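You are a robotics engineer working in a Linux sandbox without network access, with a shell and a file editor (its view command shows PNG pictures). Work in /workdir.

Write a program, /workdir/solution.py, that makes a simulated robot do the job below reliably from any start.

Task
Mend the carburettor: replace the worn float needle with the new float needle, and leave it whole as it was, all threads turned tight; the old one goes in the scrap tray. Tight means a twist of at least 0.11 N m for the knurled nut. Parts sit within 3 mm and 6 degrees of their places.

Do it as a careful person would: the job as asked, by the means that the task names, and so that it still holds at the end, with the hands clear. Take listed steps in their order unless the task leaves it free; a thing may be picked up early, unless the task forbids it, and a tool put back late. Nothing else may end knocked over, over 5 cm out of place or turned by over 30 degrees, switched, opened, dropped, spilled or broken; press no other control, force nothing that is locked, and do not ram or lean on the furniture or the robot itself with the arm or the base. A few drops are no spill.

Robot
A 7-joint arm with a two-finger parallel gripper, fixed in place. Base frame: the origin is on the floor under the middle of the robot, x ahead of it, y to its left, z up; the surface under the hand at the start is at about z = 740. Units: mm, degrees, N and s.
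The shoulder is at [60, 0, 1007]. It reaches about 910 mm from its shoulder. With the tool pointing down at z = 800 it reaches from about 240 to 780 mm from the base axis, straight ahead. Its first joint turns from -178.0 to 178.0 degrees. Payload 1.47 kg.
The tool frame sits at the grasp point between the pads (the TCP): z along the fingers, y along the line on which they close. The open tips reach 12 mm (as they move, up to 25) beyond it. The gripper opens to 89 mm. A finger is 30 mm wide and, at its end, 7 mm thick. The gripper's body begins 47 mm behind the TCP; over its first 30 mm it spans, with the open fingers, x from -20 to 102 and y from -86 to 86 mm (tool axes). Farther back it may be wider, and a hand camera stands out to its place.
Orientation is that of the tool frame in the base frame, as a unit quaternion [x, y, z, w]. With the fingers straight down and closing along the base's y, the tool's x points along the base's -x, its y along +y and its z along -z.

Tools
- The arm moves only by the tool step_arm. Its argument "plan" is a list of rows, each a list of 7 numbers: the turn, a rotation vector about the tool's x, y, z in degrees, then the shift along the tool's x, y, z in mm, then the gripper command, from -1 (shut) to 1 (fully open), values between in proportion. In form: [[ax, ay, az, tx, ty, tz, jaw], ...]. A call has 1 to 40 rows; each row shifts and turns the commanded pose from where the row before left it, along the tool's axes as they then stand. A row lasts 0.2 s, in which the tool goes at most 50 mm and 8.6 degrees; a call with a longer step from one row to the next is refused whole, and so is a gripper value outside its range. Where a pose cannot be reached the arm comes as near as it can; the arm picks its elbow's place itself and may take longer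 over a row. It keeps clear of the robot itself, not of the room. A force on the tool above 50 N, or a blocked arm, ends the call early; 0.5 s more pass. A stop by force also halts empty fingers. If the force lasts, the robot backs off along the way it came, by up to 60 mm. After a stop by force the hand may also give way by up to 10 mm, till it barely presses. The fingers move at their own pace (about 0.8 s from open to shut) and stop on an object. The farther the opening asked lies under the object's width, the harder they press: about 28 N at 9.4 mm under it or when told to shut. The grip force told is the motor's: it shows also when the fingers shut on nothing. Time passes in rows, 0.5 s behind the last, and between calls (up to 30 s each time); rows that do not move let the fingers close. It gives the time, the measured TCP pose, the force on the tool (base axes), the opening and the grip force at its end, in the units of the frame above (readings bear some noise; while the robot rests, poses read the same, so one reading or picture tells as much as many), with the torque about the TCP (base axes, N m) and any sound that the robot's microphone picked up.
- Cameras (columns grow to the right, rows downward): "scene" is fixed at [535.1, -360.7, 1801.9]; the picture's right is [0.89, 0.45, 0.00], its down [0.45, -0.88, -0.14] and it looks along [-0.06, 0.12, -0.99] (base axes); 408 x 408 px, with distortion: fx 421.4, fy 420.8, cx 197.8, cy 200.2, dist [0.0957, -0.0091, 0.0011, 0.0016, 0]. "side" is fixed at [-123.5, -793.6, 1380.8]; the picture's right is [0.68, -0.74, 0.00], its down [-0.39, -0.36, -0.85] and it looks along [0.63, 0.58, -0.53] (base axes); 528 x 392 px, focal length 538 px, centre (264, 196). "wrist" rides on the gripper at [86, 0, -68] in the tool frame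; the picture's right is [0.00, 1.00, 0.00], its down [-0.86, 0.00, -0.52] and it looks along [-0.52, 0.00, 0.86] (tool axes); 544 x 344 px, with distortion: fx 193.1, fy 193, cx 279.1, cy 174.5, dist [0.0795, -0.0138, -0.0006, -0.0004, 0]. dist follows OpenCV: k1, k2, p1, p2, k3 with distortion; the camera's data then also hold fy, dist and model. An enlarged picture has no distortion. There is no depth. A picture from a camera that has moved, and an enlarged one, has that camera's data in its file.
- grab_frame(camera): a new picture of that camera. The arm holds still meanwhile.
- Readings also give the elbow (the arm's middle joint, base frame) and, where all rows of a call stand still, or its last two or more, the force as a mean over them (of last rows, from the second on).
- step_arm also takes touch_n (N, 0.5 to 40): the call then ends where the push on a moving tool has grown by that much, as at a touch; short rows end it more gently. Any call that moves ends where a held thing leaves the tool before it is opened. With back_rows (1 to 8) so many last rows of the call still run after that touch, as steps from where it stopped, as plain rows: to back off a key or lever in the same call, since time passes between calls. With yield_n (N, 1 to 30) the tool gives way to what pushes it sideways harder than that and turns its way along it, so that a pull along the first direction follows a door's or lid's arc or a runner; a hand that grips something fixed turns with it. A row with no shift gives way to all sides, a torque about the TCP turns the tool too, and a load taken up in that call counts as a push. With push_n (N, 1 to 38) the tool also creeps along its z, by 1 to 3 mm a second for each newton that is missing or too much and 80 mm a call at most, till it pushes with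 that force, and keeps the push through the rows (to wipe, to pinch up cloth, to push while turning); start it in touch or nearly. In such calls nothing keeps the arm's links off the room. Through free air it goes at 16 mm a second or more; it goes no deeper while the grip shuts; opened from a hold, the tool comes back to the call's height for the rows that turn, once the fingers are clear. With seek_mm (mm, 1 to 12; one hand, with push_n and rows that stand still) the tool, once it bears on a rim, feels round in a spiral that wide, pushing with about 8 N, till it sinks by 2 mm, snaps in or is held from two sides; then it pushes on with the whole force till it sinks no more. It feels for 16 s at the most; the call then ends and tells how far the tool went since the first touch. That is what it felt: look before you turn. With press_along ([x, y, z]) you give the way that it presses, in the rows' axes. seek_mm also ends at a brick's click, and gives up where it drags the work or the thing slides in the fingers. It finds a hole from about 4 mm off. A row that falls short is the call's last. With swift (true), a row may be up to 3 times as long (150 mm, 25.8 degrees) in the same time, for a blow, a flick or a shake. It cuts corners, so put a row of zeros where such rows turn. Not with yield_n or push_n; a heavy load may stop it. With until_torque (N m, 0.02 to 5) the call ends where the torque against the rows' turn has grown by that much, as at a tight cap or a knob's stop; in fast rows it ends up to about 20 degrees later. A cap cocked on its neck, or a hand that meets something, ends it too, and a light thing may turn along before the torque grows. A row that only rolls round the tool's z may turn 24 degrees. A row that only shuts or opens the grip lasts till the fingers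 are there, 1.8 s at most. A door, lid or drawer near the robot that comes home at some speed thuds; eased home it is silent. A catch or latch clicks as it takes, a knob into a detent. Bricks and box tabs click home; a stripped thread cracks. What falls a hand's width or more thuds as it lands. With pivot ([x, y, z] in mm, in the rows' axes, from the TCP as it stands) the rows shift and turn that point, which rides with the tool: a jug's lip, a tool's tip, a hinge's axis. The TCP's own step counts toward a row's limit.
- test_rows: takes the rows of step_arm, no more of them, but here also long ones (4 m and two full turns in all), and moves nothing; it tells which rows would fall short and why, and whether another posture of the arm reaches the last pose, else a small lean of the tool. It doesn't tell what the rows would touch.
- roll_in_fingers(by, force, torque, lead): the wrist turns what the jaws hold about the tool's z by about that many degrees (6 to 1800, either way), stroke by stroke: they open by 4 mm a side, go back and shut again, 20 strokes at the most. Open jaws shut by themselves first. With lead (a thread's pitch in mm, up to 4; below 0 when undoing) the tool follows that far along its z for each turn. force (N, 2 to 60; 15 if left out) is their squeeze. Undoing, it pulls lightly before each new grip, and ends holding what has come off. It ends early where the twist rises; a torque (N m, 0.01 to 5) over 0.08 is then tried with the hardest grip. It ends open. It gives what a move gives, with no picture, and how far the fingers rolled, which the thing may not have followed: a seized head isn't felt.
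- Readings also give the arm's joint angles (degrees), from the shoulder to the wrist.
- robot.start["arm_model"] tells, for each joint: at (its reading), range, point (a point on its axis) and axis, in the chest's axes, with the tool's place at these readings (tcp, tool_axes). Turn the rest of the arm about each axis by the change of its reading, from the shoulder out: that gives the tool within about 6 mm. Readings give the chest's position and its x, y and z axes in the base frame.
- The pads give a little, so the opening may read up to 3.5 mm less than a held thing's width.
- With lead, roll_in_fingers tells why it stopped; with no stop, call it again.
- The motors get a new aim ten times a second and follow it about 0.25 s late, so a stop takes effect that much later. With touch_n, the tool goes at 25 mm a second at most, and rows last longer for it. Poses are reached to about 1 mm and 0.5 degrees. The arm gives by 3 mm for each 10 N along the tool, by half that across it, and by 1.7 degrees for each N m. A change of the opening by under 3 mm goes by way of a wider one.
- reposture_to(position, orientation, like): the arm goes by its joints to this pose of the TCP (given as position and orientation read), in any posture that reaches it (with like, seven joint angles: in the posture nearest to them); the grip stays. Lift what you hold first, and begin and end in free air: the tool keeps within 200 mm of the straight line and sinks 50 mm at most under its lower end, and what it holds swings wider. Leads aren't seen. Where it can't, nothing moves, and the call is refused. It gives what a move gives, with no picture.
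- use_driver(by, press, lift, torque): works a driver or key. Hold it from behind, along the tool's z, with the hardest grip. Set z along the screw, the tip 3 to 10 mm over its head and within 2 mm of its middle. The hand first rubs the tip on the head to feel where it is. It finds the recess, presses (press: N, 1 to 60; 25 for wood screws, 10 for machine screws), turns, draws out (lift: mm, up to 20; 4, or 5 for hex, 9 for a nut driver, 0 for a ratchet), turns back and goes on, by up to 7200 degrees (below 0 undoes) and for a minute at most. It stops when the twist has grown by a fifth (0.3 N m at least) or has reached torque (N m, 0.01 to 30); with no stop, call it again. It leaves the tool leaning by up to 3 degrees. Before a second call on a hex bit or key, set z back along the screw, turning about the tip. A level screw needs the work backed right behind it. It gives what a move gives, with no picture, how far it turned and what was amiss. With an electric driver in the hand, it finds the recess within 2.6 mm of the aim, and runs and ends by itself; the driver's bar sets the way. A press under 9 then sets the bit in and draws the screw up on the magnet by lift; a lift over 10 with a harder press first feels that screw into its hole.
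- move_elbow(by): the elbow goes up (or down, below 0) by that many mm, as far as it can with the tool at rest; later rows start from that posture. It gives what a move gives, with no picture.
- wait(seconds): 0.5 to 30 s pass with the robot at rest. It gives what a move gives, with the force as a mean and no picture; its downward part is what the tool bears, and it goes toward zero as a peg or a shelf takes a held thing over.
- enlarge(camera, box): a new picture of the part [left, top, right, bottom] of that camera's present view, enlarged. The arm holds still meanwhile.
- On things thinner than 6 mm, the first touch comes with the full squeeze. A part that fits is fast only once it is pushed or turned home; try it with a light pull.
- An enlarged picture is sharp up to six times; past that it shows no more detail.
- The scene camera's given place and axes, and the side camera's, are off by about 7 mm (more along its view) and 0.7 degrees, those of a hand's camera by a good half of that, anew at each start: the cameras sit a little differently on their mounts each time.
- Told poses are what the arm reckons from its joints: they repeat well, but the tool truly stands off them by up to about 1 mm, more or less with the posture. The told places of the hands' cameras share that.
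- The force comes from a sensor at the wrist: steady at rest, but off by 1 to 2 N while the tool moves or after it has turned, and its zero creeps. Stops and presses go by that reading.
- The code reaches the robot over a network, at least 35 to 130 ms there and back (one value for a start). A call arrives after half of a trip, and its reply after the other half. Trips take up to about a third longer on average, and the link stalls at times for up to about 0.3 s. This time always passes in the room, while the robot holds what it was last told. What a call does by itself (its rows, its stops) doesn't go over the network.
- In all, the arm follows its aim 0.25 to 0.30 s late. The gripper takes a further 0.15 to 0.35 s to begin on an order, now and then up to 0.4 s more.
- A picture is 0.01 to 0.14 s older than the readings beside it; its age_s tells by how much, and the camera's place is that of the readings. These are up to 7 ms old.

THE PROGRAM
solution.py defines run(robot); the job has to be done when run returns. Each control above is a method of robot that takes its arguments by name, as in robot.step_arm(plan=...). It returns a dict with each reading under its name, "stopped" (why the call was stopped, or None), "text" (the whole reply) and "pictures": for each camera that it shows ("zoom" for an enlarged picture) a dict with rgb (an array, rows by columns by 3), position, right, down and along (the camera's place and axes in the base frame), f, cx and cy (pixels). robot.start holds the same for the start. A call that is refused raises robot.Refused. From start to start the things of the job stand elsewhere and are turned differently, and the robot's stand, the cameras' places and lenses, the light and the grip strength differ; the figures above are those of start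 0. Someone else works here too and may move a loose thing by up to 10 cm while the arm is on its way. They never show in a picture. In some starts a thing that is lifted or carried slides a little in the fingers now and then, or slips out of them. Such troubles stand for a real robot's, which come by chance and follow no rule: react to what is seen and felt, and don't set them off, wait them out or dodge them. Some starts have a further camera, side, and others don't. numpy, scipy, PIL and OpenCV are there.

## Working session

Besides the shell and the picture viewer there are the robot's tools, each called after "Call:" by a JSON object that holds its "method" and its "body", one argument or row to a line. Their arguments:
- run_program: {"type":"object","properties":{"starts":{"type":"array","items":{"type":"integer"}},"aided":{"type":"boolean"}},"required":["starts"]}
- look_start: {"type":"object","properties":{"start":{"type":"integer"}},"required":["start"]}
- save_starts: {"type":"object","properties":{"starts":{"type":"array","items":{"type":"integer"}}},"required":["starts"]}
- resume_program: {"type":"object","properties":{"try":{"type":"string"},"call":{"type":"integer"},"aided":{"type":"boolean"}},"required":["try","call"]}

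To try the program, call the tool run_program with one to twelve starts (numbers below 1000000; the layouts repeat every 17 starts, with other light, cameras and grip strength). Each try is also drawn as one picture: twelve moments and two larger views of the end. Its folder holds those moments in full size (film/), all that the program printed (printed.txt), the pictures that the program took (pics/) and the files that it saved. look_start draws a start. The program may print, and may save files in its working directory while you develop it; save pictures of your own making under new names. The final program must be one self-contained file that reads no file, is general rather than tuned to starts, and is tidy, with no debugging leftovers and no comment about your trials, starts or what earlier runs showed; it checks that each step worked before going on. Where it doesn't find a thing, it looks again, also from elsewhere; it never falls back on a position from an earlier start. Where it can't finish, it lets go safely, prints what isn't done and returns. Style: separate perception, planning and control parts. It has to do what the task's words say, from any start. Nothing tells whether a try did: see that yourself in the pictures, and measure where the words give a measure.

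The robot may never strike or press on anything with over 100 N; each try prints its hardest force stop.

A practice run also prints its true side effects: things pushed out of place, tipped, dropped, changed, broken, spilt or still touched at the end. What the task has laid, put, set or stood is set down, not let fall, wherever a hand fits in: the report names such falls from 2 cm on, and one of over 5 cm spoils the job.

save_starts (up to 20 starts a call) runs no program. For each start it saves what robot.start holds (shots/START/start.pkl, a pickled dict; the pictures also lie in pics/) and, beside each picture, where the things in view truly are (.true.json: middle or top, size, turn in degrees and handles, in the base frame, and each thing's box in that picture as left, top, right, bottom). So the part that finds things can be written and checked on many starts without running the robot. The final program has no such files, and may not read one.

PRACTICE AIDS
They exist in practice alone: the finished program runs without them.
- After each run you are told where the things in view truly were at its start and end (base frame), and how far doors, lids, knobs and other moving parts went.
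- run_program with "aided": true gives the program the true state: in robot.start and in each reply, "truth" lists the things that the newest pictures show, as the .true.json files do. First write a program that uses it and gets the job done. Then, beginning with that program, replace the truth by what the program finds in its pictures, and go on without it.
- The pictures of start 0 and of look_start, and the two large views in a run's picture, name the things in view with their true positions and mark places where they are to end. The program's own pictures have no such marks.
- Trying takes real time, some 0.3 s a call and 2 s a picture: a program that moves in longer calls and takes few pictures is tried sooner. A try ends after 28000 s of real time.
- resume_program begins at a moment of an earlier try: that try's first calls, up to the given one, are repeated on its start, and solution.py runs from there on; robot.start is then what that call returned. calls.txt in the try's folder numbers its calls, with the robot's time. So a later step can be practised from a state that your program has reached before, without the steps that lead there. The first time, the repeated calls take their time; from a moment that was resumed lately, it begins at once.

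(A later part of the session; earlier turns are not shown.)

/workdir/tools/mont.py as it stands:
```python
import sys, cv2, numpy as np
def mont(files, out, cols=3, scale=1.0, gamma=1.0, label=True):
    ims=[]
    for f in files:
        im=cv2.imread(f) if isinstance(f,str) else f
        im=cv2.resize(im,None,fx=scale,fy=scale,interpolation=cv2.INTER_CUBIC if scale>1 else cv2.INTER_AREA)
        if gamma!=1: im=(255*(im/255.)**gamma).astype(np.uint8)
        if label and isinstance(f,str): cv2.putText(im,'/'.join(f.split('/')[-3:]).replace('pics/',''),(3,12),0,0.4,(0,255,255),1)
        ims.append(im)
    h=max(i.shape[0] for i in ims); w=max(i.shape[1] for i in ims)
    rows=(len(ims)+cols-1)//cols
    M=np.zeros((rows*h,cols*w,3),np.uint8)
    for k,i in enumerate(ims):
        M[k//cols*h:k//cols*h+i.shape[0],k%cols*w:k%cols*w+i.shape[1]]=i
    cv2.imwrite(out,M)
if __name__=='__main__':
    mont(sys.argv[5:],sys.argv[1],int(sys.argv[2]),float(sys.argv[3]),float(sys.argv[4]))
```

Call:
{"method": "run_program", "body": {
  "starts": [257,258,259,260,261,262,263,264,265,266,271,273]
}}

```text
start 257: the program ran to its end; ended at 854 s after 441 calls; force stops 0; side effects: none; picture: runs/049_start257/film.png
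truly, at the start (base frame, mm): new float needle middle [459.0, 144.0, 743.0], turned 106.0 degrees; float chamber middle [455.0, -85.0, 829.0], turned -90.0 degrees; knurled nut middle [455.0, -85.0, 854.0], turned -90.0 degrees; carb scrap top [425.0, -285.0, 744.0], turned -90.0 degrees; carburettor leaflet middle [596.0, -387.0, 873.0], turned -91.0 degrees; scrap tray middle [425.0, -285.0, 752.0], turned -90.0 degrees
truly, at the end (base frame, mm): float chamber middle [455.0, -85.0, 829.0], turned -90.0 degrees; knurled nut middle [455.0, -85.0, 854.0], turned -90.0 degrees; worn float needle middle [424.0, -284.0, 754.0], turned -120.0 degrees; carb scrap top [425.0, -285.0, 744.0], turned -90.0 degrees; needle block middle [505.0, 85.0, 750.0], turned -90.0 degrees; scrap tray middle [425.0, -285.0, 752.0], turned -90.0 degrees; carburettor leaflet middle [596.0, -387.0, 873.0], turned -91.0 degrees
[269 t516] step_arm STOPPED: stopped in row 9: the held thing left the tool; the commanded pose is now the measured one
Trying again: the arm stopped: stopped in row 9: the held thing left the tool; the commanded pose is now the measured one.
[339 t651] step_arm STOPPED: stopped in row 10: the held thing left the tool; the commanded pose is now the measured one
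Trying again: the arm stopped: stopped in row 10: the held thing left the tool; the commanded pose is now the measured one.
[441 t854] END cpu 68 j3max 54 j7max 163

start 258: the program ran to its end; ended at 874 s after 417 calls; force stops 0; side effects: none; picture: runs/049_start258/film.png
truly, at the start (base frame, mm): new float needle middle [472.0, 432.0, 750.0], turned -162.0 degrees; float chamber middle [523.0, 191.0, 829.0], turned -45.0 degrees; knurled nut middle [523.0, 191.0, 854.0], turned -45.0 degrees; carb scrap top [578.0, 289.0, 744.0], turned 62.0 degrees
truly, at the end (base frame, mm): float chamber middle [523.0, 191.0, 829.0], turned -45.0 degrees; knurled nut middle [523.0, 191.0, 854.0], turned 179.0 degrees; worn float needle middle [576.0, 291.0, 754.0], turned -89.0 degrees; carb scrap top [576.0, 290.0, 744.0], turned 61.0 degrees; scrap tray middle [576.0, 290.0, 752.0], turned 61.0 degrees; needle block middle [438.0, 346.0, 750.0], turned -45.0 degrees; carburettor leaflet middle [804.0, -32.0, 873.0], turned -62.0 degrees
[112 t212] step_arm STOPPED: stopped in row 18: the held thing left the tool; the commanded pose is now the measured one
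Trying again: the arm stopped: stopped in row 18: the held thing left the tool; the commanded pose is now the measured one.
[305 t638] step_arm STOPPED: stopped in row 1: the held thing left the tool; the commanded pose is now the measured one
Trying again: the arm stopped: stopped in row 1: the held thing left the tool; the commanded pose is now the measured one.
[417 t874] END cpu 75 j3max 50 j7max 152

start 259: the program ran to its end; ended at 697 s after 364 calls; force stops 0; side effects: none; picture: runs/049_start259/film.png
truly, at the start (base frame, mm): new float needle middle [414.0, -184.0, 743.0], turned -89.0 degrees; float chamber middle [455.0, -85.0, 829.0], turned -90.0 degrees; knurled nut middle [455.0, -85.0, 854.0], turned -90.0 degrees; carb scrap top [425.0, -285.0, 744.0], turned -90.0 degrees; needle block middle [505.0, 85.0, 750.0], turned -90.0 degrees
truly, at the end (base frame, mm): float chamber middle [455.0, -85.0, 829.0], turned -90.0 degrees; knurled nut middle [455.0, -85.0, 854.0], turned -116.0 degrees; worn float needle middle [424.0, -285.0, 754.0], turned -120.0 degrees; carb scrap top [425.0, -285.0, 744.0], turned -90.0 degrees; needle block middle [505.0, 85.0, 750.0], turned -90.0 degrees; scrap tray middle [425.0, -285.0, 752.0], turned -90.0 degrees; carburettor leaflet middle [591.0, -412.0, 873.0], turned -89.0 degrees
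[364 t697] END cpu 42 j3max 57 j7max 155

start 260: the program ran to its end; ended at 634 s after 326 calls; force stops 0; side effects: none; picture: runs/049_start260/film.png
truly, at the start (base frame, mm): new float needle middle [540.0, -18.0, 750.0], turned -8.0 degrees; float chamber middle [405.0, -185.0, 829.0], turned -90.0 degrees; knurled nut middle [405.0, -185.0, 854.0], turned -90.0 degrees; carb scrap top [375.0, -385.0, 744.0], turned -90.0 degrees; scrap tray middle [375.0, -385.0, 752.0], turned -90.0 degrees; carburettor leaflet middle [541.0, -518.0, 873.0], turned -90.0 degrees
truly, at the end (base frame, mm): float chamber middle [405.0, -185.0, 829.0], turned -90.0 degrees; knurled nut middle [405.0, -185.0, 854.0], turned -132.0 degrees; worn float needle middle [376.0, -386.0, 754.0], turned -120.0 degrees; carb scrap top [375.0, -385.0, 744.0], turned -90.0 degrees; needle block middle [455.0, -15.0, 750.0], turned -90.0 degrees; scrap tray middle [375.0, -385.0, 752.0], turned -90.0 degrees; carburettor leaflet middle [541.0, -518.0, 873.0], turned -90.0 degrees
[326 t634] END cpu 37 j3max 60 j7max 138

start 261: the program ran to its end; ended at 651 s after 335 calls; force stops 0; side effects: none; picture: runs/049_start261/film.png
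truly, at the start (base frame, mm): float chamber middle [488.0, 297.0, 829.0], turned -45.0 degrees; knurled nut middle [488.0, 297.0, 854.0], turned -45.0 degrees; carb scrap top [608.0, 134.0, 744.0], turned -45.0 degrees; needle block middle [403.0, 453.0, 750.0], turned -45.0 degrees
truly, at the end (base frame, mm): float chamber middle [488.0, 297.0, 829.0], turned -45.0 degrees; knurled nut middle [488.0, 297.0, 854.0], turned -24.0 degrees; worn float needle middle [610.0, 136.0, 754.0], turned -75.0 degrees; carb scrap top [608.0, 134.0, 744.0], turned -45.0 degrees; needle block middle [403.0, 453.0, 750.0], turned -45.0 degrees; scrap tray middle [608.0, 134.0, 752.0], turned -45.0 degrees; carburettor leaflet middle [822.0, 152.0, 873.0], turned -45.0 degrees
[107 t192] step_arm STOPPED: stopped in row 9: the held thing left the tool; the commanded pose is now the measured one
Trying again: the arm stopped: stopped in row 9: the held thing left the tool; the commanded pose is now the measured one.
[335 t651] END cpu 41 j3max 32 j7max 134

start 262: the program ran to its end; ended at 701 s after 346 calls; force stops 0; side effects: none; picture: runs/049_start262/film.png
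truly, at the start (base frame, mm): float chamber middle [453.0, 262.0, 829.0], turned -45.0 degrees; knurled nut middle [453.0, 262.0, 854.0], turned -45.0 degrees; carb scrap top [516.0, 362.0, 744.0], turned -138.0 degrees
truly, at the end (base frame, mm): float chamber middle [453.0, 262.0, 829.0], turned -45.0 degrees; knurled nut middle [453.0, 262.0, 854.0], turned -37.0 degrees; worn float needle middle [515.0, 360.0, 754.0], turned 12.0 degrees; carb scrap top [516.0, 362.0, 744.0], turned -138.0 degrees; scrap tray middle [516.0, 362.0, 752.0], turned -138.0 degrees; needle block middle [368.0, 417.0, 750.0], turned -45.0 degrees; carburettor leaflet middle [729.0, 145.0, 873.0], turned -46.0 degrees
[346 t700] END cpu 37 j3max 33 j7max 144

start 263: the program ran to its end; ended at 654 s after 339 calls; force stops 0; side effects: none; picture: runs/049_start263/film.png
truly, at the start (base frame, mm): new float needle middle [403.0, 307.0, 750.0], turned -21.0 degrees; float chamber middle [488.0, 297.0, 829.0], turned -45.0 degrees; knurled nut middle [488.0, 297.0, 854.0], turned -45.0 degrees; carb scrap top [552.0, 380.0, 744.0], turned -149.0 degrees; carburettor leaflet middle [710.0, 112.0, 873.0], turned -63.0 degrees
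truly, at the end (base frame, mm): new float needle middle [500.0, 286.0, 822.0], turned 95.0 degrees; float chamber middle [488.0, 297.0, 829.0], turned -44.0 degrees; knurled nut middle [488.0, 297.0, 854.0], turned -35.0 degrees; worn float needle middle [549.0, 378.0, 754.0], turned 31.0 degrees; carb scrap top [552.0, 380.0, 744.0], turned -149.0 degrees; scrap tray middle [552.0, 380.0, 752.0], turned -149.0 degrees; needle block middle [403.0, 453.0, 750.0], turned -45.0 degrees; carburettor leaflet middle [710.0, 112.0, 873.0], turned -63.0 degrees
[339 t654] END cpu 37 j3max 49 j7max 155

start 264: the program ran to its end; ended at 634 s after 337 calls; force stops 0; side effects: none; picture: runs/049_start264/film.png
truly, at the start (base frame, mm): new float needle middle [443.0, 18.0, 750.0], turned -99.0 degrees; float chamber middle [405.0, -235.0, 829.0], turned -90.0 degrees; knurled nut middle [405.0, -235.0, 854.0], turned -90.0 degrees; carb scrap top [375.0, -435.0, 744.0], turned -90.0 degrees; needle block middle [455.0, -65.0, 750.0], turned -90.0 degrees; scrap tray middle [375.0, -435.0, 752.0], turned -90.0 degrees; carburettor leaflet middle [549.0, -580.0, 873.0], turned -90.0 degrees
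truly, at the end (base frame, mm): float chamber middle [405.0, -235.0, 829.0], turned -90.0 degrees; knurled nut middle [405.0, -235.0, 854.0], turned 44.0 degrees; worn float needle middle [377.0, -436.0, 754.0], turned -120.0 degrees; carb scrap top [375.0, -435.0, 744.0], turned -90.0 degrees; needle block middle [455.0, -65.0, 750.0], turned -90.0 degrees; scrap tray middle [375.0, -435.0, 752.0], turned -90.0 degrees; carburettor leaflet middle [549.0, -580.0, 873.0], turned -90.0 degrees
[337 t634] END cpu 36 j3max 76 j7max 150

start 265: the program ran to its end; ended at 1209 s after 608 calls; force stops 0; side effects: none; picture: runs/049_start265/film.png
truly, at the start (base frame, mm): new float needle middle [100.0, 562.0, 743.0], turned -105.0 degrees; float chamber middle [185.0, 505.0, 829.0], turned 0.0 degrees; knurled nut middle [185.0, 505.0, 854.0], turned 0.0 degrees; carb scrap top [385.0, 475.0, 744.0], turned 0.0 degrees; needle block middle [15.0, 555.0, 750.0], turned 0.0 degrees
truly, at the end (base frame, mm): float chamber middle [186.0, 505.0, 829.0], turned 0.0 degrees; knurled nut middle [185.0, 505.0, 854.0], turned -156.0 degrees; worn float needle middle [386.0, 477.0, 754.0], turned 0.0 degrees; carb scrap top [385.0, 475.0, 744.0], turned 0.0 degrees; needle block middle [15.0, 555.0, 750.0], turned 0.0 degrees; scrap tray middle [385.0, 475.0, 752.0], turned 0.0 degrees; carburettor leaflet middle [530.0, 648.0, 873.0], turned 0.0 degrees
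[112 t204] step_arm STOPPED: stopped in row 12: the held thing left the tool; the commanded pose is now the measured one
Trying again: the arm stopped: stopped in row 12: the held thing left the tool; the commanded pose is now the measured one.
Trying again: the fingers met something on their way to the chamber.
[305 t594] step_arm STOPPED: stopped in row 16: the held thing left the tool; the commanded pose is now the measured one
Trying again: the arm stopped: stopped in row 16: the held thing left the tool; the commanded pose is now the measured one.
[441 t880] step_arm STOPPED: stopped in row 11: the held thing left the tool; the commanded pose is now the measured one
Trying again: the arm stopped: stopped in row 11: the held thing left the tool; the commanded pose is now the measured one.
[608 t1209] END cpu 91 j3max 48 j7max 155

start 266: the program ran to its end; ended at 1085 s after 552 calls; force stops 0; side effects: none; picture: runs/049_start266/film.png
truly, at the start (base frame, mm): new float needle middle [430.0, -86.0, 750.0], turned -33.0 degrees; float chamber middle [455.0, -235.0, 829.0], turned -90.0 degrees; knurled nut middle [455.0, -235.0, 854.0], turned -90.0 degrees; carb scrap top [425.0, -435.0, 744.0], turned -90.0 degrees; needle block middle [505.0, -65.0, 750.0], turned -90.0 degrees
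truly, at the end (base frame, mm): float chamber middle [455.0, -235.0, 829.0], turned -90.0 degrees; knurled nut middle [455.0, -235.0, 854.0], turned -151.0 degrees; worn float needle middle [428.0, -436.0, 754.0], turned -120.0 degrees; carb scrap top [425.0, -435.0, 744.0], turned -90.0 degrees; needle block middle [505.0, -65.0, 750.0], turned -90.0 degrees; scrap tray middle [425.0, -435.0, 752.0], turned -90.0 degrees
Trying again: something is in the way of the float.
[552 t1085] END cpu 104 j3max 93 j7max 162

start 271: the program ran to its end; ended at 740 s after 383 calls; force stops 0; side effects: none; picture: runs/049_start271/film.png
truly, at the start (base frame, mm): float chamber middle [559.0, 297.0, 829.0], turned -45.0 degrees; knurled nut middle [559.0, 297.0, 854.0], turned -45.0 degrees; carb scrap top [642.0, 371.0, 744.0], turned 53.0 degrees
truly, at the end (base frame, mm): float chamber middle [559.0, 297.0, 829.0], turned -45.0 degrees; knurled nut middle [559.0, 297.0, 854.0], turned 90.0 degrees; worn float needle middle [641.0, 370.0, 754.0], turned -6.0 degrees; carb scrap top [642.0, 371.0, 744.0], turned 53.0 degrees; scrap tray middle [642.0, 371.0, 752.0], turned 53.0 degrees; needle block middle [474.0, 453.0, 750.0], turned -45.0 degrees; carburettor leaflet middle [877.0, 142.0, 873.0], turned -50.0 degrees
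[112 t200] step_arm STOPPED: stopped in row 12: the held thing left the tool; the commanded pose is now the measured one
Trying again: the arm stopped: stopped in row 12: the held thing left the tool; the commanded pose is now the measured one.
[232 t429] step_arm STOPPED: stopped in row 10: the held thing left the tool; the commanded pose is now the measured one
Trying again: the arm stopped: stopped in row 10: the held thing left the tool; the commanded pose is now the measured one.
[383 t740] END cpu 66 j3max 34 j7max 153

start 273: the program ran to its end; ended at 725 s after 377 calls; force stops 0; side effects: none; picture: runs/049_start273/film.png
truly, at the start (base frame, mm): new float needle middle [412.0, 259.0, 743.0], turned -162.0 degrees; float chamber middle [453.0, 332.0, 829.0], turned -45.0 degrees; knurled nut middle [453.0, 332.0, 854.0], turned -45.0 degrees; carb scrap top [573.0, 170.0, 744.0], turned -45.0 degrees; scrap tray middle [573.0, 170.0, 752.0], turned -45.0 degrees
truly, at the end (base frame, mm): float chamber middle [453.0, 333.0, 829.0], turned -45.0 degrees; knurled nut middle [453.0, 332.0, 854.0], turned -99.0 degrees; worn float needle middle [573.0, 169.0, 754.0], turned -104.0 degrees; carb scrap top [573.0, 170.0, 744.0], turned -45.0 degrees; needle block middle [368.0, 488.0, 750.0], turned -45.0 degrees; scrap tray middle [573.0, 170.0, 752.0], turned -45.0 degrees; carburettor leaflet middle [794.0, 172.0, 873.0], turned -45.0 degrees
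[377 t725] END cpu 44 j3max 47 j7max 142
```

```bash
cd /workdir; python3 tools/rep.py 049 | sed 's/26:spot | //'; ls runs/049_start257 | grep -v pkl; cat runs/049_start257/printed.txt | tail -5
```

```text
== 257 L2 441 t854 | new needle up0.00 | c.45 | 269:!try_travel: row 9: held thing left tool | c.10 | 275:askew float 0.30 [ 8.8  1.8 74. ] y90 up1.00  plausible [0,  | 289:spot | 339:!try_travel: row 10: held thing left tool | r.25 | 360:spot | END cpu 68 j3max 54 j7max 163 
== 258 L3 417 t874 | 112:!try_travel: row 18: held thing left tool | nut up-1.00 | 305:!try_travel: row 1: held thing left tool | nut up0.00 | END cpu 75 j3max 50 j7max 152 
== 259 L4 364 t697 | new needle up0.00 | END cpu 42 j3max 57 j7max 155 
== 260 L5 326 t634 | END cpu 37 j3max 60 j7max 138 
== 261 L6 335 t651 | 107:!try_travel: row 9: held thing left tool | END cpu 41 j3max 32 j7max 134 
== 262 L7 346 t700 | END cpu 37 j3max 33 j7max 144 
== 263 L8 339 t654 | c.46 | END cpu 37 j3max 49 j7max 155 
== 264 L9 337 t634 | END cpu 36 j3max 76 j7max 150 
== 265 L10 608 t1209 | new needle up0.00 | 112:!try_travel: row 12: held thing left tool | nut up-1.00 | new needle up0.00 | 215:!take:fingers met something on their way to chamber | new needle up0.00 | c.47 | 270:short new needle -3.0 | 305:!try_travel: row 16: held thing left tool | r.37 | new needle up0.00 | c.44 | 441:!try_travel: row 11: held thing left tool | c.13 | 447:askew float 0.26 [ 5.   9.2 87.8] y3 up0.94  plausible [0, 0 | 461:spot | nut up-1.00 | 534:short nut 2.5 | END cpu 91 j3max 48 j7max 155 
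== 266 L11 552 t1085 | r.15 | 52:spot | r.39 | r.19 | r.00 | c.06 | r.00 | r.30 | r.33 | r.41 | r.00 | 115:spot | r.38 | r.20 | r.13 | 141:spot | r.38 | r.00 | 261:short float 19.7 | r.39 | 3r.37 | r.22 | r.35 | r.19 | r.00 | r.30 | r.00 | r.41 | r.00 | 385:spot | r.39 | r.21 | r.13 | 410:spot | r.38 | END cpu 104 j3max 93 j7max 162 
== 271 L16 383 t740 | 112:!try_travel: row 12: held thing left tool | r.00 | 132:spot | 232:!try_travel: row 10: held thing left tool | c.15 | 238:askew float 0.35 [-0.1  2.6 79.2] y90 up1.00  plausible [0,  | 252:spot | float up0.00 | END cpu 66 j3max 34 j7max 153 
== 273 L1 377 t725 | new needle up0.00 | c.46 | 156:short nut 2.6 | c.45 | 243:short new needle 3.6 | 247:short new needle 4.2 | END cpu 44 j3max 47 j7max 142 
calls.txt
film
film.png
log.txt
pics
printed.txt
said.txt
solution.py
[269 t516] step_arm STOPPED: stopped in row 9: the held thing left the tool; the commanded pose is now the measured one
Trying again: the arm stopped: stopped in row 9: the held thing left the tool; the commanded pose is now the measured one.
[339 t651] step_arm STOPPED: stopped in row 10: the held thing left the tool; the commanded pose is now the measured one
Trying again: the arm stopped: stopped in row 10: the held thing left the tool; the commanded pose is now the measured one.
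[441 t854] END cpu 68 j3max 54 j7max 163
```

```bash
cd /workdir; cut -c1-190 runs/049_start266/said.txt | sed -n '1,200p' | grep -v note_loose
```

```text
[11 t18] calibrate 0.71 [ 89.   -1.7 -69.6]
[25 t26] spot new needle 0.39 [ 149.9 -192.6    0. ] y90 up1.00
[29 t40] feel_floor 740.41
[35 t54] measure_carburettor 0.60  z740.0
[39 t63] recognise new needle 0.15 [ 187.6 -196.7    0.4] y90 up1.00  true tilt None next - d020
[52 t72] spot new needle 0.77 [-147.1  -25.1    0.4] y90 up1.00 | 0.58 [ 49.8 -35.4   0.4] y90 up1.00 | 0.50 [-58.  -35.2   0.4] y90 up1.00
[58 t89] recognise new needle 0.39 [-148.9  -24.6    0.3] y89 up1.00  true tilt None next - d032
[62 t105] recognise new needle 0.19 [ 13.4 -44.4   0.4] y90 up1.00  true tilt None next - d034
[68 t123] recognise new needle 0.00   true tilt None next - d036
[76 t134] confirm new needle 0.06 [15.3 -0.3 72.2] y0 up1.00  d038
[76 t134] recognise new needle 0.00   true tilt None next - d038
[81 t143] recognise new needle 0.00   true tilt None next - d040
[85 t152] recognise new needle 0.30 [  2.5 -19.8   6. ] y91 up1.00  true tilt None next - d042
[90 t166] recognise new needle 0.33 [40.  36.2  6. ] y89 up1.00  true tilt None next 0.29/1 d044
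[94 t178] recognise new needle 0.41 [-65.6  22.4   6. ] y89 up1.00  true tilt None next 0.37/1 d046
[98 t186] recognise new needle 0.00   true tilt None next - d048
[102 t196] recognise new needle 0.00   true tilt None next - d050
[115 t206] spot new needle 0.49 [-147.6  -24.6    0.4] y90 up1.00 | 0.42 [122.   40.9   0.4] y90 up1.00 | 0.41 [ 154.5 -192.4    0.4] y90 up1.00
[120 t221] recognise new needle 0.38 [-148.8  -24.8    0.3] y89 up1.00  true tilt None next - d062
[124 t232] recognise new needle 0.20 [165.   46.6   0.5] y89 up1.00  true tilt None next 0.19/1 d064
[128 t240] recognise new needle 0.13 [ 193.2 -197.6    0.4] y90 up1.00  true tilt None next - d066
[141 t251] spot new needle 0.79 [-147.   -24.6    0.4] y90 up1.00 | 0.40 [ 49.9 -30.5   0.4] y90 up1.00 | 0.38 [50.  28.9  0.4] y90 up1.00
[147 t267] recognise new needle 0.38 [-148.7  -25.     0.2] y90 up1.00  true tilt None next - d078
[152 t288] recognise new needle 0.00   true tilt None next - d080
[156 t295] confirm nut 0.64 [  0.2   0.1 107. ] y0 up1.00  d082
[218 t422] undo done range 180
[220 t425] slide_in_hand nut 0.74 shift [-0.  -0.  -0.1]  d084
[222 t430] lower nut [-30.  105.    0.4] y120 up1.00 yaw 120 tilt 0 short -0.5
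[228 t439] recognise nut 0.67 [-30.  105.1   0.5] y90 up1.00  true tilt None next 0.53/-1 d085
[234 t449] confirm chamber 0.54 [ 0.3 -0.1 72. ] y0 up1.00  d087
[239 t462] take chamber yaw -180 tilt 0 op 58.1
[241 t466] slide_in_hand chamber 0.48 shift [-0.4 -0.   0.3]  d089
[243 t471] lower chamber [-240.   -15.     0.4] y-30 up1.00 yaw 150 tilt 0 short -0.8
[249 t480] recognise chamber 0.64 [-240.1  -15.1    0.1] y150 up1.00  true tilt None next 0.51/-1 d090
[253 t489] confirm float 0.51 [ 0.1 -0.2 72. ] y1 up1.00  d092
[258 t500] take float yaw 0 tilt 0 op 44.9
[260 t504] slide_in_hand float 0.53 shift [-0.3  0.   0.1]  d094
[261 t506] lower float [-150.    60.     0.4] y-30 up1.00 yaw -30 tilt 0 short 19.7
[264 t511] slide_in_hand float 0.64 shift [-0.3  0.   0.3]  d095
[266 t516] lower float [-345.   -75.     0.4] y-30 up1.00 yaw -30 tilt 0 short -0.2
[268 t518] recover done
[272 t524] recognise float 0.58 [-344.5  -74.9    0.2] y-30 up1.00  true tilt None next 0.38/-1 d096
[284 t549] confirm worn needle 0.81 [16.2 -0.1 71.5] y0 up1.00  d100
[292 t563] take worn needle yaw 0 tilt 0 op 7.3
[296 t573] lower worn needle [201.3 -28.5   4.4] y-30 up1.00 yaw -30 tilt 0 short 0.4
[309 t596] recognise worn needle 0.59 [201.4 -27.7   4.3] y90 up1.00  true tilt None next 0.30/0 d104
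[313 t606] recognise new needle 0.39 [-148.7  -24.8    0.3] y89 up1.00  true tilt None next - d106
[326 t616] spot new needle 0.66 [-148.7  -24.4    0.4] y90 up1.00 | 0.48 [113.6 191.8   0.4] y90 up1.00 | 0.43 [115.5  41.1   0.4] y90 up1.00
[330 t630] recognise new needle 0.37 [-148.9  -24.9    0.3] y89 up1.00  true tilt None next - d118
[334 t644] recognise new needle 0.22 [154.1 215.7   0.5] y90 up1.00  true tilt None next 0.21/1 d120
[338 t652] recognise new needle 0.35 [153.1  50.1   0.4] y89 up1.00  true tilt None next 0.27/0 d122
[342 t659] recognise new needle 0.19 [195.5  59.2   0.5] y90 up1.00  true tilt None next 0.19/1 d124
[346 t667] confirm new needle 0.59 [16.  -0.3 68.4] y0 up1.00  d126
[346 t667] recognise new needle 0.00   true tilt None next - d126
[350 t674] recognise new needle 0.00   true tilt None next - d128
[354 t686] recognise new needle 0.30 [  1.4 -20.3   6. ] y92 up1.00  true tilt None next 0.28/1 d130
[358 t697] recognise new needle 0.00   true tilt None next - d132
[362 t709] recognise new needle 0.41 [-65.8  22.5   6. ] y89 up1.00  true tilt None next 0.38/1 d134
[366 t721] recognise new needle 0.00   true tilt None next - d136
[372 t735] recognise new needle 0.00   true tilt None next - d138
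[385 t747] spot new needle 0.53 [-147.6  -24.2    0.4] y90 up1.00 | 0.43 [150.7  54.4   0.4] y90 up1.00 | 0.40 [149.9 195.3   0.4] y90 up1.00
[389 t761] recognise new needle 0.39 [-148.8  -24.8    0.4] y90 up1.00  true tilt None next - d150
[393 t772] recognise new needle 0.21 [156.7  59.5   0.5] y89 up1.00  true tilt None next 0.19/1 d152
[397 t782] recognise new needle 0.13 [185.7 237.7   0.5] y90 up1.00  true tilt None next 0.12/1 d154
[410 t795] spot new needle 0.81 [-146.3  -24.4    0.4] y90 up1.00 | 0.54 [-184.8  -12.2    0.4] y90 up1.00 | 0.42 [219.   51.9   0.4] y90 up1.00
[414 t810] recognise new needle 0.38 [-148.9  -24.8    0.3] y91 up1.00  true tilt None next - d166
[419 t820] take new needle yaw 15 tilt 0 op 6.8
[421 t826] tip_astray 0.42  d168
[424 t832] lower new needle [16.1 -0.  72. ] y0 up1.00 yaw 0 tilt 0 short 0.3
[431 t842] confirm new needle 0.62 [16.2  0.1 72.1] y0 up1.00  d169
[436 t852] recognise float 0.62 [-344.9  -74.7    0.2] y-30 up1.00  true tilt None next 0.39/-1 d171
[441 t866] take float yaw 150 tilt 0 op 44.9
[443 t871] slide_in_hand float 0.42 shift [-1.1  0.   1.6]  d173
[446 t878] lower float [ 0.  0. 72.] y0 up1.00 yaw -180 tilt 0 short 0.7
[452 t887] confirm float 0.50 [ 0.4 -0.9 71.5] y0 up1.00  d174
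[456 t896] recognise chamber 0.64 [-240.   -15.     0.4] y150 up1.00  true tilt None next 0.52/-1 d176
[461 t907] take chamber yaw 150 tilt 0 op 58.1
[463 t911] slide_in_hand chamber 0.48 shift [-0.8  0.   1.3]  d178
[466 t919] lower chamber [ 0.  0. 72.] y0 up1.00 yaw -180 tilt 0 short 0.8
[472 t928] confirm chamber 0.54 [ 0.3  0.1 71.6] y0 up1.00  d179
[477 t936] recognise nut 0.68 [-30.1 105.2   0.4] y87 up1.00  true tilt None next 0.54/-1 d181
[482 t950] take nut yaw 162 tilt 0 op 21.6
[484 t954] slide_in_hand nut 0.71 shift [0.3 0.  0.5]  d183
[487 t958] lower nut [  0.   0. 113.] y149 up1.00 yaw 149 tilt 0 short 0.8
[489 t963] start_thread done range 180
[547 t1077] do_up done range 180
[551 t1083] confirm nut 0.63 [  0.1   0.1 106.9] y0 up1.00  d184
[552 t1085] END cpu 104 j3max 93 j7max 162
```

```bash
cd /workdir; grep note_loose runs/049_start266/said.txt | cut -c1-150; ls runs/049_start266/*.pkl | sed -n '1,12p;30,36p' | xargs -n1 basename | tr '\n' ' '; cat tools/pk.py; cat src/31_plan.py
```

```text
[15 t18] note_loose_furniture scrap tray [198.2 -29.    0. ] y180
[42 t68] note_loose_furniture scrap tray [200.  -32.1   0.4] y180
[105 t201] note_loose_furniture scrap tray [197.5 -29.    0.4] y180
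[131 t246] note_loose_furniture scrap tray [199.5 -29.    0.4] y180
[276 t536] note_loose_furniture scrap tray [201.3 -28.5   0.4] y180
[303 t584] note_loose_furniture scrap tray [200.1 -29.3   0.4] y180
[316 t611] note_loose_furniture scrap tray [198.6 -28.9   0.4] y180
[375 t742] note_loose_furniture scrap tray [197.9 -28.7   0.4] y180
[400 t790] note_loose_furniture scrap tray [200.  -29.3   0.4] y180
d000_note_furniture.pkl d001_sharpen_carburettor.pkl d002_calibrate.pkl d003_calibrate.pkl d004_calibrate.pkl d005_note_furniture.pkl d006_sharpen_carburettor.pkl d007_note_loose_furniture.pkl d008_sharpen_scraptray.pkl d009_spot_newneedle.pkl d010_spot_newneedle.pkl d011_spot_newneedle.pkl d029_spot_newneedle.pkl d030_spot_newneedle.pkl d031_spot_newneedle.pkl d032_inspect_newneedle.pkl d033_inspect_newneedle.pkl d034_inspect_newneedle.pkl d035_inspect_newneedle.pkl import glob,pickle,sys,cv2,numpy as np
sys.path.insert(0,'/workdir/tools')
from mont import mont
exec(''.join(open(f).read() for f in sorted(glob.glob('/workdir/src/*.py'))))
np.set_printoptions(precision=2,suppress=True,linewidth=200)
def load(f):
    d=pickle.load(open(f,'rb')); v=View(dict(right=[1,0,0],down=[0,1,0],along=[0,0,1],position=[0,0,0],rgb=d['rgb'],f=1,cx=0,cy=0)); v.__dict__.update(d); v.name=f; return v
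def bgr(v,g=0.8,label=True):
    im=(255*(v.rgb[...,::-1]/255.)**g).astype(np.uint8)
    if label: cv2.putText(im,v.name.replace('/workdir/','').replace('runs/','').replace('.pkl',''),(3,12),0,0.45,(0,255,255),1)
    return im
def tpose(t): return upright((*t['centre'][:2],t['foot_top_z'][0]),t['yaw'])
def draw(v,solids,pose,im=None,col=(0,0,255),k=1):
    if im is None: im=cv2.resize(bgr(v),None,fx=k,fy=k,interpolation=cv2.INTER_CUBIC)
    r=rim_of(v,solids,pose,4)
    for p in r.pixels: cv2.circle(im,tuple(np.rint(((p+.5)*k-.5)*8).astype(int)),int(2*k+2),col,-1,cv2.LINE_AA,3)
    return im
def views(s,tag): return [load(f) for f in sorted(glob.glob(f'/workdir/v/s{s}/d*_{tag}.pkl'))]
def truth(s): return load(sorted(glob.glob(f'/workdir/v/s{s}/d*.pkl'))[-1]).truth
def carb_of(s):
    c=truth(s)['float chamber']; return upright((*c['centre'][:2],740),c['yaw'])
if __name__=='__main__':
    mont([bgr(load(f)) for f in sys.argv[4:]],sys.argv[1],int(sys.argv[2]),float(sys.argv[3]))
# ---- Searching the bench, seen from straight above ---------------------------------------------------

Match = namedtuple("Match", "pose score")


def brim_height(corners):
    """The height of a solid's outline as it is seen from far above."""
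    seen = (corners[:, :2] - corners[:, :2].mean(0)) * (1 + 1e-4 * corners[:, 2:])
    return corners[cv2.convexHull(seen.astype(np.float32), returnPoints=False)[:, 0], 2].mean()


class Plan:
    """A square of the bench, with the materials that some views show over each of its cells."""

    def __init__(self, views, centre, radius, cell, ground="bench"):
        ticks = np.arange(-radius, radius + cell / 2, cell)
        self.views, self.cell, self.ground = views, cell, ground
        self.grid = np.stack(np.meshgrid(centre[0] + ticks, centre[1] + ticks), -1)
        self.levels = {}

    def points(self, height):
        return np.dstack([self.grid, np.full(self.grid.shape[:2], height)])

    def layer(self, material, height):
        """How much the cells look like the material at this height; zero where no view shows them."""
        height = round(height / self.cell) * self.cell
        if height not in self.levels:
            total, count = 0.0, 0
            for view in self.views:
                pixels = view.project(self.points(height))
                seen = (view.shows(pixels) & ~view.lookup(view.hidden, pixels))[..., None]
                total, count = total + seen * view.lookup(view.materials, pixels), count + seen
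            self.levels[height] = (total / np.maximum(count, 1)).astype(np.float32)
        return self.levels[height][..., list(TINTS).index(material)]

    def stencil(self, outlines, half):
        """The cells round the origin that the outlines cover."""
        image = np.zeros((8 * half + 4,) * 2, np.uint8)
        for corners in outlines:
            cells = np.rint(8 * (4 * (corners[:, :2] / self.cell + half) + 1.5)).astype(np.int32)
            cv2.fillConvexPoly(image, cv2.convexHull(cells), 255, shift=3)
        return cv2.resize(image, (2 * half + 1,) * 2, interpolation=cv2.INTER_AREA).astype(np.float32) / 255

    def mean_under(self, stencil, layer):
        return cv2.filter2D(layer, -1, stencil / stencil.sum(), borderType=cv2.BORDER_CONSTANT)

    def likeness(self, solids, floor):
        """For each cell, how much it looks as if the solids stood there, with free ground round them."""
        solids = sorted((solid for solid in solids if solid.material), key=lambda solid: -solid.corners[:, 2].max())
        if not solids:
            return np.zeros(self.grid.shape[:2])
        extent = max(np.abs(solid.corners[:, :2]).max() for solid in solids)
        band = int(np.ceil(np.clip(extent / 3, 4, 14) / self.cell))
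        half = int(extent / self.cell) + band + 2
        brush = cv2.getStructuringElement(cv2.MORPH_ELLIPSE, (2 * band + 1,) * 2)
        covered, scores = self.stencil([], half), []
        for material in dict.fromkeys(solid.material for solid in solids):
            own = [solid.corners for solid in solids if solid.material == material]
            inside = self.stencil(own, half)
            shown = inside * (1 - covered)
            if shown.sum() > 0.2 * inside.sum():
                layer = self.layer(material, floor + brim_height(own[0]))
                scores.append(self.mean_under(shown, layer)
                              - self.mean_under(cv2.dilate(inside, brush) - inside, layer))
            covered = np.maximum(covered, inside)
        free = self.mean_under(cv2.dilate(covered, brush) - covered, self.layer(self.ground, floor))
        return np.maximum(np.mean(scores, 0), 0) * (0.4 + 0.6 * free)

    def search(self, solids, attitudes, floor=BENCH, count=1, apart=25.0, allowed=True):
        """The places that look most like the solids in one of these attitudes, best first."""
        maps = np.array([self.likeness(moved(attitude, solids), floor) for attitude in attitudes])
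        best, matches = maps.max(0) * allowed, []
        for _ in range(count):
            cell = np.unravel_index(best.argmax(), best.shape)
            attitude = attitudes[maps[:, cell[0], cell[1]].argmax()]
            matches.append(Match(shift(*self.grid[cell], floor) @ attitude, float(best[cell])))
            best = best * (np.linalg.norm(self.grid - self.grid[cell], axis=2) > apart)
        return matches

    def bench(self):
        """The bench as a strip: a pose on its middle line with y toward the wall, and its half width."""
        green = (self.layer("bench", BENCH) > 0.7).astype(np.uint8)
        cells = self.points(BENCH)[cv2.morphologyEx(green, cv2.MORPH_OPEN, np.ones((5, 5), np.uint8)) > 0]
        if not len(cells):
            raise Mishap("the bench is not to be seen")
        middle = cells.mean(0)
        frames = [upright(middle, bearing(middle) + yaw) for yaw in np.arange(-180.0, 0.0)]
        spans = [np.percentile((cells - middle) @ frame[:3, 1], (0.2, 99.8)) for frame in frames]
        frame, span = min(zip(frames, spans), key=lambda pair: np.ptp(pair[1]))
        return frame @ shift(y=span.mean()), np.ptp(span) / 2

    def footprint(self, corners, attitudes, allowed):
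        """Where a big thing stands of which only the near edges show: free bench ends at its outline."""
        half = int(np.linalg.norm(corners[:, :2], axis=1).max() / self.cell) + 5
        brush, free, maps = np.ones((7, 7), np.uint8), self.layer("bench", BENCH), []
        for attitude in attitudes:
            inside = self.stencil([carry(attitude, corners)], half)
            maps.append(self.mean_under(cv2.dilate(inside, brush) - inside, free) - self.mean_under(inside, free)
                        - self.mean_under(inside - cv2.erode(inside, brush), free))
        maps = np.array(maps) * allowed
        index, *cell = np.unravel_index(maps.argmax(), maps.shape)
        return Match(shift(*self.grid[tuple(cell)], BENCH) @ attitudes[index], float(maps.max()))


def all_round(rest=np.eye(4), step=15, span=360):
    return [turn("z", yaw) @ rest for yaw in np.arange(0, span, step)]
```

```bash
cd /workdir; cat src/32_outline.py
```

```text
# ---- Fitting the outline of a known shape ------------------------------------------------------------

Fit = namedtuple("Fit", "pose support")
MISS = Fit(None, 0.0)
Rim = namedtuple("Rim", "view points pixels normals cues weights")


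def likeliest(fits):
    return max(fits, key=lambda fit: fit.support, default=MISS)


def may_cover(solid, other):
    """Whether the other solid can hide a part of this one's outline."""
    above = (solid.facing * other.corners[:, 2]).min() >= solid.facing * solid.corners[0, 2]
    return other is not solid and not other.facing and above


def rim_of(view, solids, pose, spacing=5.0):
    """Visible points on the outlines of the solids, with their pixels and outward normals."""
    placed = [carry(pose, solid.corners) for solid in solids]
    drawn = [view.project(corners) for corners in placed]
    masks = [view.mask([pixels]) for pixels in drawn]
    eye = carry(inverse(pose), place_of(view.pose))
    found = [(np.zeros((0, 3)), np.zeros((0, 2)), np.zeros((0, 2)), np.zeros((0, 3)), np.zeros((0, 1)))]
    for solid, corners, pixels in zip(solids, placed, drawn):
        towards = eye - solid.corners[0]
        if solid.cue is None or solid.facing and solid.facing * towards[2] < 0.3 * np.linalg.norm(towards):
            continue
        order = cv2.convexHull(pixels.astype(np.float32), returnPoints=False)[:, 0]
        ring, flat = corners[np.r_[order, order[0]]], pixels[np.r_[order, order[0]]]
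        edges = np.diff(flat, axis=0)
        lengths = np.linalg.norm(edges, axis=1) + 1e-9
        ends = np.cumsum(lengths)
        marks = np.linspace(0, ends[-1], int(np.clip(ends[-1] / spacing, 16, 160)), endpoint=False) + 1e-3
        edge = np.searchsorted(ends, marks)
        share = (1 - (ends[edge] - marks) / lengths[edge])[:, None]
        points = ring[edge] * (1 - share) + ring[edge + 1] * share
        at = view.project(points)
        normals = edges[edge, ::-1] * (1, -1) / lengths[edge, None]
        normals *= np.sign(((at - at.mean(0)) * normals).sum())
        seen = view.shows(at, 2) & ~view.lookup(view.hidden, at)
        for other, mask in zip(solids, masks):
            if may_cover(solid, other):
                seen &= ~view.lookup(mask, at + 1.5 * normals)
        found.append((points[seen], at[seen], normals[seen], np.tile(solid.cue, (seen.sum(), 1)),
                      np.full((seen.sum(), 1), len(marks) ** -0.5)))
    return Rim(view, *map(np.vstack, zip(*found)))


def edge_strength(rim, reach, width):
    """For each rim point and each pixel along its normal: how well an edge of its kind shows (0 to 1)."""
    pad = int(3 * width) + 1
    offsets = np.arange(-reach - pad, reach + pad + 1)
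    at = (rim.pixels[:, None] + offsets[:, None] * rim.normals[:, None]).astype(np.float32)
    colours = cv2.remap(rim.view.logs, at[..., 0], at[..., 1], cv2.INTER_LINEAR, borderMode=cv2.BORDER_REPLICATE)
    taps = np.arange(-pad, pad + 1)
    kernel = -taps * np.exp(-0.5 * (taps / width) ** 2)
    steps = cv2.filter2D(colours, -1, (2 * kernel / np.abs(kernel).sum())[None])[:, pad:-pad]
    signed = np.einsum("nmc,nc->nm", steps, rim.cues)
    unsigned = np.linalg.norm(steps + 3 * (steps - steps.mean(2, keepdims=True)), axis=2) * 3
    strength = np.maximum(np.where(rim.cues.any(1)[:, None], signed, unsigned), 0)
    return strength / (1 + strength)


def fit_outline(sights, pose, spread, axes=np.eye(3)):
    """Moves a shape till its outline lies on edges of the pictures.

    sights are pairs of a view and solids; spread is how far the pose may be off along and about the axes.
    """
    spread = np.array(spread, float)
    random = np.random.default_rng(0)
    total = np.zeros(6)

    def nudge(amounts):
        step = amounts * spread
        spin = Rotation.from_rotvec(axes @ step[3:], degrees=True).as_matrix()
        return rigid(spin, place_of(pose) + axes @ step[:3] - spin @ place_of(pose))

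    for scale in (1.0, 0.5, 0.2, 0.0, 0.0, 0.0):
        rims = [rim for rim in (rim_of(view, solids, pose) for view, solids in sights) if len(rim.points)]
        if not rims:
            return Fit(pose, 0.0)
        slopes = np.vstack([np.column_stack([
            ((rim.view.project(carry(nudge(0.01 * unit), rim.points)) - rim.pixels) * rim.normals).sum(1) / 0.01
            for unit in np.eye(6)]) for rim in rims])
        reach = int(np.clip(scale * np.linalg.norm(slopes, axis=1).max(), 4, 90))
        strength = np.vstack([edge_strength(rim, reach, max(1.0, reach / 14)) for rim in rims])
        rows = np.arange(len(slopes))
        if scale:
            step = np.zeros(6)
            for size in scale * np.array([1.0, 0.4, 0.15]):
                tries = step + np.vstack([np.zeros(6), random.uniform(-size, size, (1200, 6))]) * (spread > 0)
                columns = np.clip(np.rint(tries @ slopes.T).astype(int) + reach, 0, 2 * reach)
                scores = strength[rows, columns].mean(1) - 0.01 * ((total + tries) ** 2).sum(1)
                step = tries[scores.argmax()]
        else:
            peak = 1 + (strength * np.exp(-0.5 * (np.arange(-reach, reach + 1) / 4) ** 2))[:, 1:-1].argmax(1)
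            left, middle, right = (strength[rows, peak + k] for k in (-1, 0, 1))
            gaps = peak - reach + np.clip((right - left) / np.maximum(4 * middle - 2 * left - 2 * right, 1e-6), -1, 1)
            weighted = slopes.T * (middle ** 2 / (1 + gaps ** 2))
            step = np.linalg.solve(weighted @ slopes + 2 * np.eye(6), weighted @ gaps - 2 * total)
        pose = nudge(step) @ pose
        total += step
    weights = np.vstack([rim.weights for rim in rims])[:, 0]
    return Fit(pose, float(np.average(strength[:, reach - 1:reach + 2].max(1), weights=weights)))


def attitudes_of(thing, rest, step=15):
    """The ways in which a thing can be turned while it rests like this."""
    span = thing.period or step if abs(rest[2, 2]) > 0.9 else 360
    return all_round(rest, step, span)


def recognise(views, thing, near, floor, ground, free, radius):
    """The thing's likely poses at rest close to a point; their support counts colours and edges."""
    plan = Plan(views, near, radius + 2 * thing.radius, thing.radius / 22, ground)
    shape, allowed, matches = against(ground, thing.shape), free(plan.points(floor + 2)), []
    for rest in thing.rests:
        matches += plan.search(shape, attitudes_of(thing, rest), floor, 2, thing.radius, allowed)
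        if abs(rest[2, 2]) < 0.9:
            flipped = [thing.resting(turn("z", 180) @ match.pose) for match in matches[-2:]]
            matches += plan.search(shape, flipped, floor, 2, thing.radius, allowed)
    if thing is NEW_NEEDLE and ground == "grey":        # only its tip has a colour: every heading has to be tried
        matches += [plan.search(shape, [lying], floor, allowed=allowed)[0] for lying in all_round(thing.rests[1])]
    slack = 2 + thing.radius / 15
    for match in matches:
        if match.score > 0.15:
            fit = fit_outline([(view, shape) for view in views], match.pose, (slack, slack, 0.2, 0, 0, 10))
            yield Fit(fit.pose, (match.score + fit.support) / 2)


def confirm(views, thing, pose):
    """The thing's pose by its edges alone, where it is expected on another thing, in a list; or none."""
    lean = 3 if thing.period else 0
    fit = fit_outline([(view, against("grey", thing.shape)) for view in views], pose, (3, 3, 2, lean, lean, lean))
    return [Fit(fit.pose, fit.support + 0.1)] if fit.support > 0.42 else []


def askew(views, thing, pose):
    """The likeliest poses of a big part that lies crookedly on the carburettor, or hangs slantwise on its stud."""
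    middle = shift(*thing.middle)
    sights = [(view, moved(inverse(middle), against("grey", thing.shape))) for view in views]
    starts = [shift(z=6) @ attitude for attitude in attitudes_of(thing, UPRIGHT)]
    for heading, (out, rise, lean), yaw in product(range(0, 360, 45), ((9, 10, 17), (24, 2, 33)), (-24, 0, 24)):
        starts.append(turn("z", heading) @ shift(out, 0, rise) @ turn("y", lean) @ turn("z", yaw - heading))
    fits = [fit_outline(sights, pose @ middle @ start, (10, 10, 6, 10, 10, 12)) for start in starts]
    for rough in sorted(fits, key=lambda fit: -fit.support)[:3]:
        fit = fit_outline(sights, rough.pose, (3, 3, 3, 5, 5, 3))
        yield Fit(fit.pose @ inverse(middle), fit.support + 0.08)


def share_of(material, views, thing, pose):
    """How much of what is made of a material in a part shows that material's tint."""
    tints = []
    for view in views:
        inside = view.mask(view.project(carry(pose, solid.corners)) for solid in thing.shape
                           if solid.material == material)
        tints += list(view.materials[inside & ~view.hidden, list(TINTS).index(material)])
    return sum(tints) / max(len(tints), 1)


def is_plausible(views, thing, pose):
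    """The float is cream.  Nut and chamber are plain on top; their hollow sides and the bowl are full of edges."""
    if not thing.lid:
        return thing is not FLOAT or share_of("cream", views, thing, pose) > 0.35
    length, width, boss, top = thing.lid
    x, y = np.mgrid[-length:length + 1, -width:width + 1]
    doubt = 0.0
    for view, (height, facing) in product(views, ((top, 1), (0, -1))):
        towards = carry(inverse(pose), place_of(view.pose)) - (0, 0, height)
        if facing * towards[2] > 0.1 * np.linalg.norm(towards):
            smooth = cv2.blur(view.logs[..., :2].mean(2), (max(3, int(view.pixels_per_mm(place_of(pose)))),) * 2)
            shades = view.lookup(smooth, view.project(carry(pose, np.dstack([x, y, np.full(x.shape, height)]))))
            slopes = np.hypot(*np.gradient(shades))
            doubt += facing * ((slopes[np.hypot(x, y) >= boss] > 0.035).mean() - 0.22)
    return doubt <= 0


def is_seat_filled(views, seat):
    """Whether a needle stands in the seat: its head then hides a part of the seat's brass ring."""
    steps = []
    for view in views:
        ring = view.project(carry(seat, lathed((4.6, 8), count=48)))
        warmth = view.lookup(view.logs[..., 1] - view.logs[..., 2], ring)
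        hidden, near = (view.lookup(view.mask([view.project(carry(seat, lathed((radius, 12), (radius, 17))))]), ring)
                        for radius in (2.7, 4.5))
        if hidden.any() and not near.all():
            steps.append(np.median(warmth[~near]) - np.median(warmth[hidden]))
    return bool(steps) and np.mean(steps) > 0.22


def slide_in_hand(view, thing, pose):
    """How far a held part has slid between the pads from where it should be, in the tool's axes."""
    fit = fit_outline([(view, thing.shape)], pose, (8, 0, 8, 0, 0, 0), view.hand[:3, :3])
    return (place_of(fit.pose) - place_of(pose)) @ view.hand[:3, :3] * (fit.support > 0.3)


def tip_astray(view, pose):
    """How far the new needle's red tip shows from where it would at this pose."""
    tip, body = (view.mask([view.project(carry(pose, solid.corners))]) for solid in NEW_NEEDLE.shape[:2])
    red = ((view.materials[..., list(TINTS).index("red")] > 0.5) & ~view.hidden).astype(np.uint8)
    expected, seen = np.argwhere(tip & ~body), np.argwhere(cv2.morphologyEx(red, cv2.MORPH_OPEN, np.ones((3, 3))))
    if not len(seen) or not len(expected):
        return np.inf
    return float(abs(np.median(seen[:, 0]) - np.median(expected[:, 0]))) / view.pixels_per_mm(place_of(pose))


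def way_round(thing, pose, last):
    """Of the poses that look like this one, the one that comes of the last by sliding, or by rolling on its way."""
    way = turn("z", bearing(place_of(pose) - place_of(last)))
    rolls = [way @ turn("y", angle) @ inverse(way) @ last for angle in (0, 90, 180, 270)]
    rolled = max(rolls, key=lambda roll: round(3 * roll[:3, 2] @ pose[:3, 2]))
    return min(thing.twins(pose, 360), key=lambda twin: angle_between(twin, rolled))
```

```bash
cd /workdir; R=runs/049_start266; python3 tools/pk.py /tmp/a.png 2 1.2 $R/d007_*.pkl $R/d032_*.pkl $R/d033_*.pkl $R/d010_*.pkl
```

```text
(no output)
```

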